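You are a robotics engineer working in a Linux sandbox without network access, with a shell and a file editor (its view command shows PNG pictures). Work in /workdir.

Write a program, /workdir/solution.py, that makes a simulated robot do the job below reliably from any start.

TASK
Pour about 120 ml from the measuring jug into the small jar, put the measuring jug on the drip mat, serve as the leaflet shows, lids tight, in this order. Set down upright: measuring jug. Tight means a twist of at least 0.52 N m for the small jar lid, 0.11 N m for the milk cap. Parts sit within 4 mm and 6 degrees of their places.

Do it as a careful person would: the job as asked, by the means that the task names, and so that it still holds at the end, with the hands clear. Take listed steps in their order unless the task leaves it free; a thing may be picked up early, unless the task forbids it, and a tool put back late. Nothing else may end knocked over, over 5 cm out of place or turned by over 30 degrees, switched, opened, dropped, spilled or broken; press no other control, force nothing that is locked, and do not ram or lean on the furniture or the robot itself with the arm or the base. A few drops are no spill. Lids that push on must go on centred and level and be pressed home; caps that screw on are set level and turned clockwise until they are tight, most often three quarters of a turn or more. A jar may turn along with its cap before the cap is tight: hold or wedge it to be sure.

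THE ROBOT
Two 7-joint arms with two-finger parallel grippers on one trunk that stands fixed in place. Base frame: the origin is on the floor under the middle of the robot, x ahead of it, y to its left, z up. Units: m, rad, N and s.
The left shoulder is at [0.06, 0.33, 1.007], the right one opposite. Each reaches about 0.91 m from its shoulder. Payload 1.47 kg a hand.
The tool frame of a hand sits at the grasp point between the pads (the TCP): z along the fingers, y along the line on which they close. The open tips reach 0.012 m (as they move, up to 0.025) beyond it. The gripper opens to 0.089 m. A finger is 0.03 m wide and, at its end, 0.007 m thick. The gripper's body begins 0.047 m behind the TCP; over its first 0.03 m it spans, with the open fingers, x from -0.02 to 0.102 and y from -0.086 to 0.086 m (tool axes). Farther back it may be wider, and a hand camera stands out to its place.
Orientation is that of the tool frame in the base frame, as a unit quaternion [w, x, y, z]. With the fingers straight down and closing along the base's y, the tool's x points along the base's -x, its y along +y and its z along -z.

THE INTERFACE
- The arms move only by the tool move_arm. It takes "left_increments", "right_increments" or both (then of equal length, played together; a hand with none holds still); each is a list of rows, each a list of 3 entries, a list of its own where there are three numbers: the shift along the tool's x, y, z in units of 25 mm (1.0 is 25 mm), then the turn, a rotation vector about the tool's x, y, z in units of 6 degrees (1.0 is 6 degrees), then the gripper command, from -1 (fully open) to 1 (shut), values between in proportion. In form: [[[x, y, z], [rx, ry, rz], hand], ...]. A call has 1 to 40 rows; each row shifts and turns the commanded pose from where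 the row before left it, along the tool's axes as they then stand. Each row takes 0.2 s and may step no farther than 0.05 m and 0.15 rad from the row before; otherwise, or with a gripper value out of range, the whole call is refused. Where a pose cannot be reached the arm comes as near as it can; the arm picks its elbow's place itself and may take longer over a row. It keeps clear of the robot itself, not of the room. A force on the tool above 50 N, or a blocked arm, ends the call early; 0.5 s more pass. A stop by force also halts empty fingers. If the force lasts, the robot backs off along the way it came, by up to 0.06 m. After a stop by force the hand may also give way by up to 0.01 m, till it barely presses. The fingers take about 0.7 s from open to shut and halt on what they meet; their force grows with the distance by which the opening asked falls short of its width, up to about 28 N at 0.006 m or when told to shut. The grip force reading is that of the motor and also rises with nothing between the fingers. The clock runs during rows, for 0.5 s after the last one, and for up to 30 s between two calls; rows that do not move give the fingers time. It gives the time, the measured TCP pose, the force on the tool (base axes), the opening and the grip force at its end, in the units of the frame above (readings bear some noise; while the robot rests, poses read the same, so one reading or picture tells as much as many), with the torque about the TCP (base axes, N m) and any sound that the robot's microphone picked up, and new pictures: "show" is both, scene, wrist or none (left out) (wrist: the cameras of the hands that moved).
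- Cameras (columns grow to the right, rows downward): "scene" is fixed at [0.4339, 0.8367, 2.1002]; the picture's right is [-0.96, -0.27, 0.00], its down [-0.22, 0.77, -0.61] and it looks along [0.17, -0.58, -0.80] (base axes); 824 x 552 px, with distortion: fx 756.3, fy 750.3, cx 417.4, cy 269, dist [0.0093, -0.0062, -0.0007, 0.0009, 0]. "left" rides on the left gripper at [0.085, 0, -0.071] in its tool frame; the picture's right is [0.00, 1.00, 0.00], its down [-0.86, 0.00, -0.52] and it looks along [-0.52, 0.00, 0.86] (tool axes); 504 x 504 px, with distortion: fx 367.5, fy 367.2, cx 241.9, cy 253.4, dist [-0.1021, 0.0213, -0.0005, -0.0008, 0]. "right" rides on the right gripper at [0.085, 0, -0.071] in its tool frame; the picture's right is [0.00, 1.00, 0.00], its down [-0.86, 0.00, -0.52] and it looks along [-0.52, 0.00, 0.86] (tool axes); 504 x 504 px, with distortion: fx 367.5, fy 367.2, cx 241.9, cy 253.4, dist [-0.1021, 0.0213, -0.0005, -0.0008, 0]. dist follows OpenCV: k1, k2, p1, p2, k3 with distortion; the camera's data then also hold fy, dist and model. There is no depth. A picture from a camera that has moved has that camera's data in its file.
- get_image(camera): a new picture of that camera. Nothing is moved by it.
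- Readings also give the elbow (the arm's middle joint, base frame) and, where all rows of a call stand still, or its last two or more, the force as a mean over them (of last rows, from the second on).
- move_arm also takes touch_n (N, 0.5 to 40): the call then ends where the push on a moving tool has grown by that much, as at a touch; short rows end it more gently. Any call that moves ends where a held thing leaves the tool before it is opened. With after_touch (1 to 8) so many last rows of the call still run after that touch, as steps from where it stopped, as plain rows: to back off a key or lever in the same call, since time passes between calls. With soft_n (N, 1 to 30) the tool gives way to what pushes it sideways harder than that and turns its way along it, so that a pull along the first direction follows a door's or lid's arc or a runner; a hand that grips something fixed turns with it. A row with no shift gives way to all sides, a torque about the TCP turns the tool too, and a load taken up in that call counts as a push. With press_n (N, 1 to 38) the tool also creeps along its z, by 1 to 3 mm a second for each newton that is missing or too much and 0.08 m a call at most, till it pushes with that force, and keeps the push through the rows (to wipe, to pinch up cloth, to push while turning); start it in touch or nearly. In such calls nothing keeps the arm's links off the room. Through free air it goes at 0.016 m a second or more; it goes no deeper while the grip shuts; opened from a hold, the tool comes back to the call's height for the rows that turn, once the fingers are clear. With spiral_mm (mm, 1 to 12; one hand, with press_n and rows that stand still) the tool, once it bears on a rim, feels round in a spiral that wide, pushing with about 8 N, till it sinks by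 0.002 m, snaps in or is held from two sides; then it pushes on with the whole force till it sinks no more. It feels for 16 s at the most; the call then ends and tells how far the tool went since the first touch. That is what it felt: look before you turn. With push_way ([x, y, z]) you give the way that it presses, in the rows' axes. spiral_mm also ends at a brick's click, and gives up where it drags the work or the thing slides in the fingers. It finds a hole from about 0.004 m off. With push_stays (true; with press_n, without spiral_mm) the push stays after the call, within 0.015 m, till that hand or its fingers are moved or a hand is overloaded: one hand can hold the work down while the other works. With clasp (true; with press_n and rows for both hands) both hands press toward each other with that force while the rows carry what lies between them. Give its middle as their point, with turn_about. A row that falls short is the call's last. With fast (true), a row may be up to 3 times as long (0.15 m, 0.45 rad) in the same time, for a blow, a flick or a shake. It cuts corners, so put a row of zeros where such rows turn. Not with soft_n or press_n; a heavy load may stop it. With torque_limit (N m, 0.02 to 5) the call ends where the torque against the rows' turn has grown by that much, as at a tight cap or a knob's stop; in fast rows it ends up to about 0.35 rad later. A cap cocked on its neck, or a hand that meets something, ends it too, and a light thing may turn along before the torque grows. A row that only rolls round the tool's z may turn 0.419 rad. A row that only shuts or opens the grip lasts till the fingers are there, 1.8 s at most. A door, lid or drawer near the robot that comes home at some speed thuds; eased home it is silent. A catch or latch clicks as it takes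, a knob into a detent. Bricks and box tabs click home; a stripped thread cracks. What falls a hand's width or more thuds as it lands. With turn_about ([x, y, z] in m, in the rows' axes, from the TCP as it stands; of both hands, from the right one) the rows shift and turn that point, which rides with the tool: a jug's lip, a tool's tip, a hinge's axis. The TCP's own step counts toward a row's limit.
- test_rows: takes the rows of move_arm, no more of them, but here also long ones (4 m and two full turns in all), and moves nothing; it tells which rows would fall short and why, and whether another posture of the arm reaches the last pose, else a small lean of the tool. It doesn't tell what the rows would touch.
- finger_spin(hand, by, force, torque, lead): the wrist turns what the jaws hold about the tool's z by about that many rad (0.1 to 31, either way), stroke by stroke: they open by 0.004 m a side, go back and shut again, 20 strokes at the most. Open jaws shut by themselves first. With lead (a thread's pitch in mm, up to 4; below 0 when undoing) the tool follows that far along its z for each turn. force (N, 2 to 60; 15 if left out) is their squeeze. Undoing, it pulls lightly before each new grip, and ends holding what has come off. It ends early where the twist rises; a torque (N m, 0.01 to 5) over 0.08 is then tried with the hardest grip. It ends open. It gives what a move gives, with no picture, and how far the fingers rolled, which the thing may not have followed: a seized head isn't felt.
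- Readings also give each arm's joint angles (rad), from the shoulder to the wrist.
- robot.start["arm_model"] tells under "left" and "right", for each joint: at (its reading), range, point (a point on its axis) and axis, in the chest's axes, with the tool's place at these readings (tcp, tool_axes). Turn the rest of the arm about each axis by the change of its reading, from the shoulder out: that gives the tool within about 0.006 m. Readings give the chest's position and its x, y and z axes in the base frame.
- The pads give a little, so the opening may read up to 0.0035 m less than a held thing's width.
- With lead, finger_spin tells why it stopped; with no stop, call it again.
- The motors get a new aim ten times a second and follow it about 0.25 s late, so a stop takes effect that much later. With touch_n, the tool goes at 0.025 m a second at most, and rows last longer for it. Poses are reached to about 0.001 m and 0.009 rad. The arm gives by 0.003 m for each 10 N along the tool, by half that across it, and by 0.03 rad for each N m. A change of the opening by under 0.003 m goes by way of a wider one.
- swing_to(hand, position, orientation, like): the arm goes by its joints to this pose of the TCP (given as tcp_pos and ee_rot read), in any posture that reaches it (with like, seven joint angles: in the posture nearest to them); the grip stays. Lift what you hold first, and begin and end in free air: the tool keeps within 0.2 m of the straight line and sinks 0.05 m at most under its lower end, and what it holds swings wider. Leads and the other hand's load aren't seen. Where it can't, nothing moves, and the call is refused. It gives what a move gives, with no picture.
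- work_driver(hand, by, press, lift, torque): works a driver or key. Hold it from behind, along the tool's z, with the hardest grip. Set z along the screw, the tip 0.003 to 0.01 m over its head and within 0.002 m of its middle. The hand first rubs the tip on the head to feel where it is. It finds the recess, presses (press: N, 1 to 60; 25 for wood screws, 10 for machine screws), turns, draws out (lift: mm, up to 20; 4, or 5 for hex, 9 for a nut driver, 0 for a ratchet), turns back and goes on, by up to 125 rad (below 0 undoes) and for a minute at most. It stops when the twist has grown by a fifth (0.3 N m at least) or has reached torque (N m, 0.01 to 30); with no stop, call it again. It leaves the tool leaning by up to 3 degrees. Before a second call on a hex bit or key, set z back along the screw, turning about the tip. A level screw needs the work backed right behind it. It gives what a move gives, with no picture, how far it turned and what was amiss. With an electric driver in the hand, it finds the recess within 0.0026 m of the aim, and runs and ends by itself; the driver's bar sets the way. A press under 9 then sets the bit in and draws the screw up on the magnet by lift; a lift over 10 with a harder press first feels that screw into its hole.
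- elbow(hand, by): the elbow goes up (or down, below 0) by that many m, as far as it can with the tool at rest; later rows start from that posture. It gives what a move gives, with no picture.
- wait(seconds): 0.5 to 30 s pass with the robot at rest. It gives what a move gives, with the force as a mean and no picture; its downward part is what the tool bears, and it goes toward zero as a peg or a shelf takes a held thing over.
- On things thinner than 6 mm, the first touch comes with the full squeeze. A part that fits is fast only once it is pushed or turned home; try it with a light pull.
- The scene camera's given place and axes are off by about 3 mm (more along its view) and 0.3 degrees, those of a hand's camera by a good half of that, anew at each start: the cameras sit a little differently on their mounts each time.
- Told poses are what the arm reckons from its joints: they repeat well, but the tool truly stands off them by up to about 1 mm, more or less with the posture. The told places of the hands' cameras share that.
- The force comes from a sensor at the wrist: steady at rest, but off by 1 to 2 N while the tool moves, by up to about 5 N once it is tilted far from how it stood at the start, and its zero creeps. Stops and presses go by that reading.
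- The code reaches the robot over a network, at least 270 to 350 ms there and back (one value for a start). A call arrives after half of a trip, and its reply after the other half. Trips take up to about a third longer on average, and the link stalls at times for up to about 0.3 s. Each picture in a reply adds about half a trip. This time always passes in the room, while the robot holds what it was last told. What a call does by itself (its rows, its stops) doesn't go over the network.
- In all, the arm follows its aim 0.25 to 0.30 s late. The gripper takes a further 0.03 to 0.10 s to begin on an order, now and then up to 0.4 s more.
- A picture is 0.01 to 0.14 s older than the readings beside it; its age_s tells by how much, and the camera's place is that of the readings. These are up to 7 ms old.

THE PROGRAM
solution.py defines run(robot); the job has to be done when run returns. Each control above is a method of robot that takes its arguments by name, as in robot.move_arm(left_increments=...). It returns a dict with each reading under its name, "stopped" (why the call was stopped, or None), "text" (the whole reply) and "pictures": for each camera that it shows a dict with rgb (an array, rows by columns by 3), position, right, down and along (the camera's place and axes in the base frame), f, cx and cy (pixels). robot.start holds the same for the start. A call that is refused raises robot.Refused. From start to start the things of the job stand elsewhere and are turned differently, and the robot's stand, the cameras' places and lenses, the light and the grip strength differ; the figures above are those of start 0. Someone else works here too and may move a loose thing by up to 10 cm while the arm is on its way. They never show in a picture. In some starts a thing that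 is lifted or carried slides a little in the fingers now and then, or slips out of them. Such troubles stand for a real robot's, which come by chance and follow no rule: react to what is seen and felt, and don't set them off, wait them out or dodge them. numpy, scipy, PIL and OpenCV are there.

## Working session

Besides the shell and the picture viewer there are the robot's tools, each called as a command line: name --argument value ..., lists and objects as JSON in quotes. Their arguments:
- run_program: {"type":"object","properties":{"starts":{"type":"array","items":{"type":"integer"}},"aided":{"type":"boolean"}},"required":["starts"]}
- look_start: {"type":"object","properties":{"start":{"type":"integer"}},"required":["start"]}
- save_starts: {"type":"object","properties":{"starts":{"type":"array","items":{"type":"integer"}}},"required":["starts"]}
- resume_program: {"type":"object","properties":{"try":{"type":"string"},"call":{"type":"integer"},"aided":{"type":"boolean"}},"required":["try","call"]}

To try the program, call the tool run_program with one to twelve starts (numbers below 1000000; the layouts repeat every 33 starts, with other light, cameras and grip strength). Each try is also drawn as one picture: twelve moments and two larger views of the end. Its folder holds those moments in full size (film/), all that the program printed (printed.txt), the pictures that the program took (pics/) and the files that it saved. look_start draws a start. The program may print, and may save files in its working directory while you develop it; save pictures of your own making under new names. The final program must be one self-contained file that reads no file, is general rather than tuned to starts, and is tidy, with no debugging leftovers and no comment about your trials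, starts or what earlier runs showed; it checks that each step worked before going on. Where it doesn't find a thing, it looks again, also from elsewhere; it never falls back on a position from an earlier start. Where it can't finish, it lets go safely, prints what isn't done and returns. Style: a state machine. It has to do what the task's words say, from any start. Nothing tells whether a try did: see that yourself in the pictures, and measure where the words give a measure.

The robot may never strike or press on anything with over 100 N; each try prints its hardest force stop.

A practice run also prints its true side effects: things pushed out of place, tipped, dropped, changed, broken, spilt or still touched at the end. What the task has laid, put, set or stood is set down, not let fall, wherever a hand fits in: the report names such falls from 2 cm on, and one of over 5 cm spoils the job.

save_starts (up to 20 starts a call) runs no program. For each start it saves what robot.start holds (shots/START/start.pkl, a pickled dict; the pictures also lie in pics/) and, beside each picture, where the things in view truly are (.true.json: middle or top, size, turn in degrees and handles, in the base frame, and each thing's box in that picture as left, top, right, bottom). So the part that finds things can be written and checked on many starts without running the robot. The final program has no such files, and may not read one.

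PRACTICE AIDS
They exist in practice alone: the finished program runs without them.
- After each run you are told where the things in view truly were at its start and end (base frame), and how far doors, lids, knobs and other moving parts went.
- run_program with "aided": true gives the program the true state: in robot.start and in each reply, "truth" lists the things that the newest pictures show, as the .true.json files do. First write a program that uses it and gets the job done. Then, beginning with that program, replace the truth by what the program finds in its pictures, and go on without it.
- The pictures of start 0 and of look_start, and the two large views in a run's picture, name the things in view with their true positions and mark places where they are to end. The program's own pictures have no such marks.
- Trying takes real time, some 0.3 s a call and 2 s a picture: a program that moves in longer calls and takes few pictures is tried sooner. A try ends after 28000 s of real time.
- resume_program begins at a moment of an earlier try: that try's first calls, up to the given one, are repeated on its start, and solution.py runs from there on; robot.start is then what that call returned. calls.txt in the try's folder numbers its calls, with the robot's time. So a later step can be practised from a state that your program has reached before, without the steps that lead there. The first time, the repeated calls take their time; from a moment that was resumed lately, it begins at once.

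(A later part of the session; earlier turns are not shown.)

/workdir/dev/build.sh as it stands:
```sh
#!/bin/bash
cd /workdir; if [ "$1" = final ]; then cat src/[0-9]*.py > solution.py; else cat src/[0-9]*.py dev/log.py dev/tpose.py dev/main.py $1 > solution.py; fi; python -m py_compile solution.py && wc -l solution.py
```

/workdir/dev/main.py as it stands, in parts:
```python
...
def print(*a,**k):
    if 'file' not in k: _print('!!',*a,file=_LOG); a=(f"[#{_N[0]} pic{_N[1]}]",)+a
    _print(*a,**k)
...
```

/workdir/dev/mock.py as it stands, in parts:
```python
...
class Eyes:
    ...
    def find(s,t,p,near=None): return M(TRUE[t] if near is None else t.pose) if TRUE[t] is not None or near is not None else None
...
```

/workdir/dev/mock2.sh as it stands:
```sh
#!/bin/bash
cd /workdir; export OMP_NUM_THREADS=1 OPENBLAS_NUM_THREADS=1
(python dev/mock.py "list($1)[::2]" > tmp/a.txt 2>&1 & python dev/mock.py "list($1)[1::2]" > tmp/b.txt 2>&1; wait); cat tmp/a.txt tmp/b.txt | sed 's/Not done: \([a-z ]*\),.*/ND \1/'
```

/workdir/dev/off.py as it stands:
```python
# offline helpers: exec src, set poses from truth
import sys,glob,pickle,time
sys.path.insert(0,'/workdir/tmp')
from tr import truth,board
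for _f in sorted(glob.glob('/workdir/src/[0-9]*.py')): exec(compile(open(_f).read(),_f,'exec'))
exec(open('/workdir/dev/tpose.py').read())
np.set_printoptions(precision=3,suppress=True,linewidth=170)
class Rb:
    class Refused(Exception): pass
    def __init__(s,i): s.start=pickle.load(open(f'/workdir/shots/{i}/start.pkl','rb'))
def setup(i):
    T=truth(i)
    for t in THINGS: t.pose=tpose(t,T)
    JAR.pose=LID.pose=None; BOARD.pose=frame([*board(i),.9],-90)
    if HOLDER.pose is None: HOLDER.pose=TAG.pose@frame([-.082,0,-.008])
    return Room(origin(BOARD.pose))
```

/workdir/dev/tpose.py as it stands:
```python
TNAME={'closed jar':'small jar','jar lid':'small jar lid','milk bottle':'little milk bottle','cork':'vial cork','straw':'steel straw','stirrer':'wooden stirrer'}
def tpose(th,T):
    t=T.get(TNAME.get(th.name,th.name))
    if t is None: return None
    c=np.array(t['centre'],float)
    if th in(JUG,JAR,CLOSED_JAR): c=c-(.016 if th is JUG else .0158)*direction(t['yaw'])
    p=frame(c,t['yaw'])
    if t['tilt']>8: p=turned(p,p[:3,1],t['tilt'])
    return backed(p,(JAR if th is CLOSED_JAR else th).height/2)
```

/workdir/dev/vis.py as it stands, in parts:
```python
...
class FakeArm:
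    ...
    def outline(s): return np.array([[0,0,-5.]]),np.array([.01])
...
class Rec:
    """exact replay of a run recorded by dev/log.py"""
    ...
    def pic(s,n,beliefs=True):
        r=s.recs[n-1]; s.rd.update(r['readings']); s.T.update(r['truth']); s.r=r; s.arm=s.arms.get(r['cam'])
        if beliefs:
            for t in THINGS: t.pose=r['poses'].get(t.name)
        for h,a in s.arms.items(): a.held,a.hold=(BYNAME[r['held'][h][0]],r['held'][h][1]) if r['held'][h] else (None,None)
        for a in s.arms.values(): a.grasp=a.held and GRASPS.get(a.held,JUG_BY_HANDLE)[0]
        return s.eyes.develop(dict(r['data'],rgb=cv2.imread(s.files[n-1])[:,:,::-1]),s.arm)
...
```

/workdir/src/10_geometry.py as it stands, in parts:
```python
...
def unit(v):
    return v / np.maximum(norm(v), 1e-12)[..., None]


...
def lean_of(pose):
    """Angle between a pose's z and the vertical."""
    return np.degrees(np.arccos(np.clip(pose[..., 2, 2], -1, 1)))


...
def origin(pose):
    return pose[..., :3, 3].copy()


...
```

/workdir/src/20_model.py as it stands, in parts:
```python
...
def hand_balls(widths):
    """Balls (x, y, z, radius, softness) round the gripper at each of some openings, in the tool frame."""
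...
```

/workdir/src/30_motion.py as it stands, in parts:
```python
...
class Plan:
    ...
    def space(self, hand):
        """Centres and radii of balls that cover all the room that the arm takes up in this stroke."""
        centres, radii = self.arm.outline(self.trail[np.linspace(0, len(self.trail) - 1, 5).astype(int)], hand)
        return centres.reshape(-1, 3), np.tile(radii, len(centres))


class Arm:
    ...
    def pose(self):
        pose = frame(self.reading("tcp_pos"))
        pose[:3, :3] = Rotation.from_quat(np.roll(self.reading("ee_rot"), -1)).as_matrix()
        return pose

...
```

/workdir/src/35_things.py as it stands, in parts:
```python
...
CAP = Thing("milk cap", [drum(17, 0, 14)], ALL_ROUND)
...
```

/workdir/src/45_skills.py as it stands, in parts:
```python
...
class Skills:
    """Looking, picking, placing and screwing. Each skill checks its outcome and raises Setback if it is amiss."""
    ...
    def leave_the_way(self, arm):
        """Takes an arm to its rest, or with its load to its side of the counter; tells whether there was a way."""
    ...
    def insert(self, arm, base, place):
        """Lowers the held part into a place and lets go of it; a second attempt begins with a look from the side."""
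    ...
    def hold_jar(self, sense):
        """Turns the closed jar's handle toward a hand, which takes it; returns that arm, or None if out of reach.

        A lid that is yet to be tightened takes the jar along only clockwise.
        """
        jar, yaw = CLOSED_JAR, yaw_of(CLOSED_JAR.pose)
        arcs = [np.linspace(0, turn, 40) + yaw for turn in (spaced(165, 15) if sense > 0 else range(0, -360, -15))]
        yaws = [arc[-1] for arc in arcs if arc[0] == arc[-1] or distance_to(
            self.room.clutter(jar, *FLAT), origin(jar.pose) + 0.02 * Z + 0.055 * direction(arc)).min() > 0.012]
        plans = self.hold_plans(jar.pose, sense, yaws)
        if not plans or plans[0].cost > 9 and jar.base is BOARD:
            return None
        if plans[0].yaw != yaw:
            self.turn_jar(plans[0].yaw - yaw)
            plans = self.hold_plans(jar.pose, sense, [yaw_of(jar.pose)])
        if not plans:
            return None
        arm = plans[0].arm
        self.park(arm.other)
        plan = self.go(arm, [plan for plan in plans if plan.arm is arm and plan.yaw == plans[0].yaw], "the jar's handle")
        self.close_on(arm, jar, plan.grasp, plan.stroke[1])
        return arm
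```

```bash
cd /workdir && cat > tmp/e.py <<'EOF'
import sys; sys.path.insert(0,'/workdir/dev'); from ed import Ed
e=Ed(30)
e("costs = np.zeros(len(strokes)) + costs","costs = self.random.uniform(-self.whim, self.whim, len(strokes)) + costs")
e("        self.random = np.random.default_rng(0)\n","        self.random, self.whim = np.random.default_rng(0), 0.0\n")
e("    that gets it clear.\n","    that gets it clear. whim blurs the costs of plans, so that a step that keeps failing is tried in other ways.\n")
e=Ed(50)
e("""            entries[state] += 1
""","""            entries[state] += 1
            self.left.whim = self.right.whim = np.clip(0.6 * (setbacks - 1), 0, 2)
""")
EOF
python tmp/e.py && dev/build.sh && python tmp/w133.py | grep -v exits | cut -c1-150; cat tmp/flip.py | head -30; time dev/mock2.sh "range(0,33,2)" | cut -c1-250
```

```text
2759 solution.py
0.009880628925828555 [np.float64(0.5), np.float64(0.5), np.float64(0.6), np.float64(0.8), np.float64(0.9), np.float64(0.9)]
[ 0.27 -0.41 -0.56  2.29  0.38  1.55  1.02] [-0.86 -0.39 -0.17  1.68 -0.07  1.85 -0.17] [ 0.36 -0.32  1.03] True
 stops True [(('ok', 6), 8)] 8
[ 0.23 -0.19 -0.47  2.1   0.4   1.69  0.78] [-0.86 -0.39 -0.17  1.68 -0.07  1.85 -0.17] [ 0.39 -0.31  1.03] True
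 stops True [(('ok', 6), 5), (('ok', 5), 3)] 8
[ 0.28 -0.7  -0.6   2.48  0.3   1.41  1.32] [-0.86 -0.39 -0.17  1.68 -0.07  1.85 -0.17] [ 0.34 -0.32  1.03] True
 stops True [(('ok', 6), 8)] 8
exec(open('/workdir/dev/vis.py').read())
import sys
rows=[]
for run in runs(sys.argv[1]):
    R=Rec(run)
    for n,r in enumerate(R.recs,1):
        todo=[t for t in (CAP,LID) if TNAME.get(t.name,t.name) in r['truth'] and r['cam']!='scene']
        if n>10 and (not todo or n%2 and '151' not in run): continue
        p=R.pic(n)
        for t in todo:
            T=r['truth'][TNAME.get(t.name,t.name)]
            pose=tpose(t,r['truth'])
            if 8<T['tilt']<172:
                pose=t.pose
                if pose is None: continue
                if '151' in run and n>14: pose=turned(pose,pose[:3,0],180,apply(pose,.007*Z))
            d=norm(origin(pose)-p.eye)
            if d>0.42: continue
            m=R.eyes.finder(t,[p]).refine(pose,Freedom((3,3,3),(1,1,1)))
            if m.lines<.4: continue
            pose=m.pose; facing=unit(p.eye-origin(pose))@pose[:3,2]
            rad=LOOKS[t].profile[0,0]
            pts=[apply(pose,(rad-k*MM)*direction(np.arange(0,360,10))+(facing>0)*t.height*Z) for k in (1.7,4.8,8)]
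            sh=p.shows(pts[0])&p.shows(pts[1])
            if sh.sum()<18: continue
            b=[np.log(np.ptp(sample(p.rgb,p.project(q[sh]))**2,axis=1)+100)/2 for q in pts]
            rows.append((t.name,facing,d,np.median(abs(b[0]-b[1])),np.percentile(b[0]-b[1],75),np.mean(b[0]-b[1]),run[-3:],n))
pickle.dump(rows,open('/workdir/tmp/flip.pkl','wb'))
for name in ('milk cap','jar lid'):
  for lo,hi in ((0,.27),(.27,.42)):
0 876s cpu28 rt3/65 big0 fail0 jar:r90/2 [r70h] jug:l40/4 jar:l75/2 lid:l80/4 [l-120@20] jar:l105/2 [r-70h] jar:l105/2 bottle:l120/2 cap:l110/5 [r-30@30] vial:r60/2 cork:l60/4 straw:r60/2 stirrer:r60/1 tag:l75/6
4 714s cpu27 rt3/60 big0 fail0 jar:r120/2 [r70h] jug:r40/5 jar:l90/2 lid:l80/4 [l-200] [l-200] [l-70h] [l-200] bottle:l75/1 cap:l80/4 [l-120] vial:r75/1 cork:r75/2 straw:r75/1 stirrer:r75/1 tag:r90/3
8 843s cpu25 rt3/60 big0 fail0 jar:r90/2 [l70h] jug:l40/4 jar:l75/2 lid:l80/4 [l-120@10] jar:l105/2 [l-70h] jar:l75/2 bottle:l75/2 cap:l80/4 [l-30@10] vial:l75/2 cork:l75/2 straw:l60/2 stirrer:l75/1 tag:l90/3
12 716s cpu27 rt3/60 big0 fail0 jar:r105/1 [l70h] jug:l40/5 jar:l90/2 lid:l80/4 [l-200] [l-200] [l-70h] [l-200] bottle:l75/1 cap:l80/4 [l-120] vial:r75/2 cork:l75/2 straw:r75/1 stirrer:r75/1 tag:r90/3
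16 804s cpu31 rt3/64 big0 fail0 jar:r30/3 [l70h] jug:r25/5 jug:l50/3 jar:l75/2 lid:l80/4 [l-200] [l-200] [l-70h] [l-200] bottle:r75/2 cap:l80/4 [r-70@30] vial:r75/1 cork:r75/4 straw:r75/2 stirrer:r75/1 tag:r90/3
20 447s cpu30 rt7/73 big22 fail19 jar:r90/2 [l70h] jug:l25/6 jug:l35/3 jar:l90/2 lid:l80/4 [l-200] [l-200] [l-70h] 
   !face_handle: MOCK lost [ 1.54  1.23 -0.77  0.45 -0.41  1.51 -1.61] locate/close_up/look_at/park/probe 
   !standing down: the left arm found no way back 
   !standing down: MOCK lost [ 1.54  1.23 -0.77  0.45 -0.41  1.51 -1.61] <module>/run/stand_down/park/probe 
   !ND small jar
24 767s cpu34 rt4/65 big0 fail0 jar:r90/1 [r70h] jug:l25/4 jug:l50/3 jar:l90/2 lid:l80/4 [l-200] [l-200] jar:l90/1 [l-70h] jar:l90/2 bottle:l105/2 cap:l100/3 [l-120] vial:l75/2 cork:l75/2 straw:l60/2 stirrer:l75/1 tag:l90/3
28 974s cpu44 rt4/73 big0 fail0 jar:r90/1 [l70h] jug:r25/5 jug:l50/3 jar:l75/3 lid:l80/4 [l-120@20] jar:l75/2 [l-200] [l-70h] jar:l75/2 bottle:l90/4 bottle:l30/7 bottle:l75/2 cap:l80/4 [l-30@30] vial:l60/2 cork:l75/3 straw:l60/2 stirrer:l60/1 tag:l90
32 699s cpu28 rt3/56 big0 fail0 jar:r105/1 [l70h] jug:l25/5 jar:l90/2 lid:l100/4 [l-200] [l-200] [l-70h] [l-200] bottle:l75/2 cap:l80/3 [l-120] vial:l90/1 cork:l90/2 straw:l75/1 stirrer:l75/1 tag:l90/3
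2 750s cpu36 rt3/64 big0 fail0 jar:r90/1 [l70h] jug:l25/4 jug:r50/3 jar:l90/1 lid:l100/4 [l-200] [l-200] [l-70h] [l-200] bottle:r75/1 cap:l80/4 [l-120] vial:r75/2 cork:r75/2 straw:r75/1 stirrer:r75/1 tag:r90/3
6 812s cpu41 rt5/75 big1 fail0 jar:r90/1 [l70h] jug:l40/6 jar:l90/2 lid:l100/3 [l-200] [l-200] [l-70h] [l-200] bottle:l120/6 bottle:l75/1 cap:l65/7 cap:l80/4 [l-120] vial:r120/8 vial:l75/2 cork:l75/2 straw:l75/2 stirrer:l75/1 tag:l90/3
10 703s cpu26 rt4/59 big1 fail0 jar:r105/1 [l70h] jug:l50/3 jar:l90/1 lid:l80/4 [l-200] [l-200] [l-70h] [l-200] bottle:l75/1 cap:l80/3 [l-120] vial:l90/1 cork:l90/2 straw:l75/1 stirrer:l75/1 tag:l90/3
14 886s cpu34 rt3/66 big0 fail0 jar:r90/2 [l70h] jug:l25/6 jar:l75/3 lid:l80/4 [l-120@10] jar:l105/2 [l-70h] jar:l75/2 bottle:l75/2 cap:l80/4 [l-30@10] vial:l60/8 vial:l75/2 cork:l75/2 straw:l60/2 stirrer:l75/1 tag:l90/3
18 769s cpu37 rt3/67 big0 fail0 jar:r90/1 [r200] [l70h] jug:l40/6 jar:l90/2 lid:l80/4 [l-200] [l-200] [l-70h] [l-200] bottle:l120/6 bottle:r75/1 cap:r80/4 [l-120] vial:l75/2 cork:l75/2 straw:r75/1 stirrer:r75/1 tag:r90/3
22 748s cpu34 rt4/64 big0 fail0 jar:r105/2 [l70h] jug:l35/3 jar:l90/1 lid:l100/4 [l-200] [l-200] [l-70h] [l-200] bottle:l75/2 cap:l80/3 [l-120] vial:l108/6 vial:l90/1 cork:l105/3 straw:l75/1 stirrer:l75/1 tag:l90/3
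26 734s cpu28 rt3/63 big0 fail0 jar:r90/1 [r70h] jug:r50/2 jar:l90/2 lid:l80/4 [l-200] [l-200] [l-70h] [l-200] bottle:r75/1 cap:l80/4 [r-120] vial:l75/2 cork:r90/2 straw:r75/1 stirrer:r75/1 tag:r90/2
30 797s cpu40 rt4/68 big0 fail0 jar:r30/4 [l70h] jug:l25/4 jug:r40/3 jar:l90/2 lid:l100/4 [l-200] [l-200] [l-70h] [l-200] bottle:l90/4 bottle:l120/8 bottle:l90/1 cap:l100/3 [l-120] vial:l75/2 cork:l75/2 straw:l75/2 stirrer:l75/1 tag:l90/3
real	4m40.363s
user	8m56.954s
sys	0m14.267s
```

```bash
cd /workdir && python dev/mock.py "[20]" v | cut -c1-700; sed -n 1,144p src/20_model.py | sed -n '/def strain/,$p'
```

```text
20 393s cpu29 rt4/35 big4 fail1 jar:r90/2 [l70h] jug:l25/6 jug:l35/3 jar:l90/2 lid:l80/4 [l-200] [l-200] 
   !FAIL right [-0.899 -0.393 -0.148  1.678 -0.059  1.852 -0.18 ] [ 1.552  1.167 -0.776  0.669 -0.441  1.34  -1.568] [ 0.2  -0.62  1.22] [0.451 0.301 1.008] -50.00000000000001 165.0000000158125 None 
   ! exits 12 room [57. 57. 57. 57. 57. 57. 57. 57. 57. 57. 57. 57.] arm [367. 374. 385. 374. 385. 360. 355. 352. 349. 379. 396. 414.] 
   ! exits 1 room [11.] arm [-20.] 
   ! stops True [(('ok', 3), 11), ('room b4 s2 [0.4 0.3 1. ]', 6), (('ok', 4), 3), ('room b4 s2 [0.3 0.3 1. ]', 2), ('room b4 s2 [ 0.5 -0.2  1.2]', 1), ('room b20 s1 [0.4 0.  1.1]', 1), ('room b26 s2 [0.5 0.3 1. ]', 1), ('room b14 s1 [0.4 0.1 1.1]', 1)] 33 
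    def strain(self, postures):
        """How awkward postures are; infinite at a joint's end or with the elbow straight."""
        room = np.minimum(postures - self.low, self.high - postures)
        bend = postures[..., 3] - ELBOW_STRAIGHT
        cost = (np.exp(-room / 0.15).sum(-1) + 3 * np.exp(-bend / 0.2) + 3 * np.maximum(bend - 2.2, 0)
                + np.maximum(abs(postures[..., 0] - 0.3) - 1.2, 0) + np.maximum(abs(postures[..., 2]) - 1.3, 0)
                + 0.3 * np.maximum(abs(postures[..., 4]) - 1.6, 0) + 0.5 * np.maximum(0.3 - postures[..., 5], 0))
        return np.where((room.min(-1) > 0.08) & (bend > 0.17), cost, np.inf)
```

```bash
cd /workdir && cat > tmp/e.py <<'EOF'
import sys; sys.path.insert(0,'/workdir/dev'); from ed import Ed
e=Ed(45)
e("""                space = twist.space(hand_balls([twist.grasp.opening]))
""","""                space = twist.space(hand_balls([twist.grasp.opening]), self.rests[arm])
""")
e("""        for _ in range(3):
            if self.leave_the_way(arm)""","""        for way in -arm.pose[:3, 2], Z, unit(arm.model.shoulder + 0.3 * Z - origin(arm.pose)):
            if self.leave_the_way(arm)""")
e("(Z if arm.held else -arm.pose[:3, 2])","(Z if arm.held else way)")
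e=Ed(30)
e('''    def space(self, hand):
        """Centres and radii of balls that cover all the room that the arm takes up in this stroke."""
        centres, radii = self.arm.outline(self.trail[np.linspace(0, len(self.trail) - 1, 5).astype(int)], hand)
''','''    def space(self, hand, *more):
        """Centres and radii of balls that cover the room that the arm takes up in this stroke and in more postures."""
        postures = np.vstack([self.trail[np.linspace(0, len(self.trail) - 1, 5).astype(int)], *more])
        centres, radii = self.arm.outline(postures, hand)
''')
e=Ed('dev/mock.py')
e("Skills.come_to_twist=ct\n","""Skills.come_to_twist=ct
_hp=Skills.hold_plans
def hp(s,*a):
    r=_hp(s,*a)
    if traceback.extract_stack()[-2].name=='hold_jar': TXT.append(f'H{r[0].cost:.1f}' if r else 'H-')
    return r
Skills.hold_plans=hp
""")
EOF
python tmp/e.py && dev/build.sh && cat > tmp/fl2.py <<'EOF'
exec(open('/workdir/dev/vis.py').read())
R=Rec('014_start151')
for ns in ([14],[14,15],[15],[70],[71],[72],[73],[76],[77],[78]):
    P=[R.pic(n) for n in ns]
    if CAP.pose is None: continue
    T=R.T['milk cap'] if 'milk cap' in R.T else None
    m=R.eyes.find(CAP,P,CAP.middle); print(ns,T and T['tilt'],m and (round(lean_of(m.pose)),round(m.quality,2)), round(lean_of(CAP.pose)))
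EOF
python tmp/fl2.py; time dev/mock2.sh "[20,1,3,5,7,9,11,13,15,17,19,21]" | cut -c1-290
```

```text
2760 solution.py
[14] 27 (25, np.float64(0.77)) 26
[14, 15] 27 (25, np.float64(0.74)) 156
[15] 27 (25, np.float64(0.72)) 156
[70] 90 (90, np.float64(0.75)) 90
[71] 90 (90, np.float64(0.67)) 90
[72] 90 (90, np.float64(0.73)) 90
[77] 180 (180, np.float64(0.68)) 0
[78] 180 (180, np.float64(0.72)) 0
20 758s cpu44 rt5/62 big3 fail0 jar:r90/2 H4.4 [l70h] jug:l25/6 jug:l35/3 jar:l90/2 lid:l80/4 [l-200] H7.3 [l-200] H7.2 [l-70h] [l-200] bottle:l75/1 cap:l100/4 [l-120] vial:l90/1 cork:l90/1 straw:l75/1 stirrer:l75/1 tag:r90/3
3 901s cpu40 rt4/68 big0 fail0 jar:r75/2 H5.6 [l70h] jug:l25/4 jug:l50/2 jar:l75/3 lid:l80/4 [l-120@10] H16.0 jar:l105/2 H5.9 [l-70h] jar:l75/2 bottle:l75/2 cap:l80/4 [l-30@10] vial:l75/8 vial:l60/2 cork:l75/2 straw:l60/2 stirrer:l75/1 tag:l90/3
7 702s cpu32 rt3/58 big0 fail0 jar:r90/2 H4.8 [l70h] jug:l40/5 jar:l90/2 lid:l80/4 [l-200] H6.0 [l-200] H4.9 [l-70h] [l-200] bottle:l75/1 cap:l80/4 [l-120] vial:l75/2 cork:l75/2 straw:r75/1 stirrer:r75/1 tag:r90/3
11 780s cpu43 rt5/68 big1 fail0 jar:r90/2 H4.6 [r-200] H4.2 [l70h] jug:l35/3 jar:l90/2 lid:l100/4 [l-200] H7.3 [l-200] H6.2 [l-70h] [l-200] bottle:l75/1 cap:l100/3 [l-120] vial:r45/8 vial:l90/1 cork:l90/1 straw:l75/1 stirrer:l75/1 tag:r90/3
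15 705s cpu30 rt3/60 big0 fail0 jar:r90/1 H4.6 [l70h] jug:r25/8 jar:l90/1 lid:l80/4 [l-200] H7.8 [l-200] H6.5 [l-70h] [l-200] bottle:l75/1 cap:l80/4 [l-120] vial:l90/1 cork:l90/2 straw:l75/1 stirrer:l75/1 tag:l90/3
19 792s cpu40 rt4/67 big0 fail0 jar:r120/2 H4.1 [l70h] jug:l25/6 jar:l90/2 lid:l80/4 [l-200] H6.6 [l-200] H6.2 [l-70h] [l-200] bottle:l75/1 cap:l117/7 cap:l80/3 [l-120] vial:l90/1 cork:l45/9 cork:l60/9 cork:l90/2 straw:l75/1 stirrer:l75/1 tag:l90/3
1 756s cpu41 rt4/64 big0 fail0 jar:r30/3 H4.5 [l70h] jug:l40/4 jar:l90/2 lid:l100/4 [l-200] H6.4 [l-200] H5.2 [l-70h] [l-200] bottle:l75/1 cap:l80/3 [l-120] vial:l90/5 vial:l120/8 vial:l75/1 cork:l90/2 straw:l75/1 stirrer:l75/1 tag:l90/3
5 774s cpu51 rt4/67 big0 fail0 jar:r90/1 H6.0 [r200] H5.6 [l70h] jug:l40/4 jar:l90/2 lid:l100/4 [l-200] H6.8 [l-200] H5.7 [l-70h] [l-200] bottle:l75/1 cap:l80/3 [l-120] vial:l75/2 cork:r45/11 cork:l45/7 cork:l90/2 straw:l75/1 stirrer:l75/1 tag:l90/3
9 768s cpu32 rt3/60 big0 fail0 jar:r90/1 H4.6 [l70h] jug:l35/2 jar:l75/2 lid:l80/4 [l-200] H7.1 [l-200] H5.9 [l-70h] [l-200] bottle:l75/2 cap:l80/4 [r-70@30] vial:l75/2 cork:l75/2 straw:r75/2 stirrer:r75/1 tag:r90/3
13 738s cpu36 rt5/60 big1 fail0 jar:r90/2 H4.2 [l70h] jug:l25/7 jug:r35/3 jar:l90/2 lid:l80/4 [l-200] H7.4 [l-200] H7.4 [l-70h] [l-200] bottle:l75/1 cap:l80/3 [l-120] vial:l90/1 cork:l90/2 straw:l75/1 stirrer:l75/1 tag:l90/3
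17 719s cpu28 rt4/58 big0 fail0 jar:r75/2 H4.6 [r70h] jug:l40/6 jar:l90/2 lid:l100/4 [l-200] H8.6 [l-200] H7.4 [l-70h] [l-200] bottle:l90/1 cap:l80/3 [l-120] vial:l105/2 cork:l90/2 straw:l75/1 stirrer:l75/1 tag:l90/3
21 735s cpu38 rt5/62 big2 fail0 jar:r90/2 H4.6 [l70h] jug:l25/5 jug:r35/2 jar:l90/2 lid:l80/3 [l-200] H8.6 [l-200] H9.3 [l-70h] [l-200] bottle:l75/2 cap:l80/3 [l-120] vial:l90/1 cork:l75/2 straw:l75/1 stirrer:l75/1 tag:l90/3
real	3m54.124s
user	7m24.272s
sys	0m11.223s
```

```bash
cd /workdir && sed -i 's/plans\[0\].cost > 9 and jar.base is BOARD/plans[0].cost > 8 and jar.base is BOARD/' src/45_skills.py && dev/build.sh && tail -3 dev/log.py | cut -c1-150; grep -n "1500" dev/log.py | cut -c1-200; sed -i 's/>1500/>1900/' dev/log.py; dev/build.sh
```

```text
2760 solution.py
Eyes.shoot=_shoot
def savestart(robot):
    os.makedirs('rec',exist_ok=True); pickle.dump(dict(robot.start),open('rec/start.pkl','wb')); _TR.update({t['name']:t for t in robot.start.get('tru
11:    if self.readings['time_s']>1500: raise TimeoutError
2760 solution.py
```

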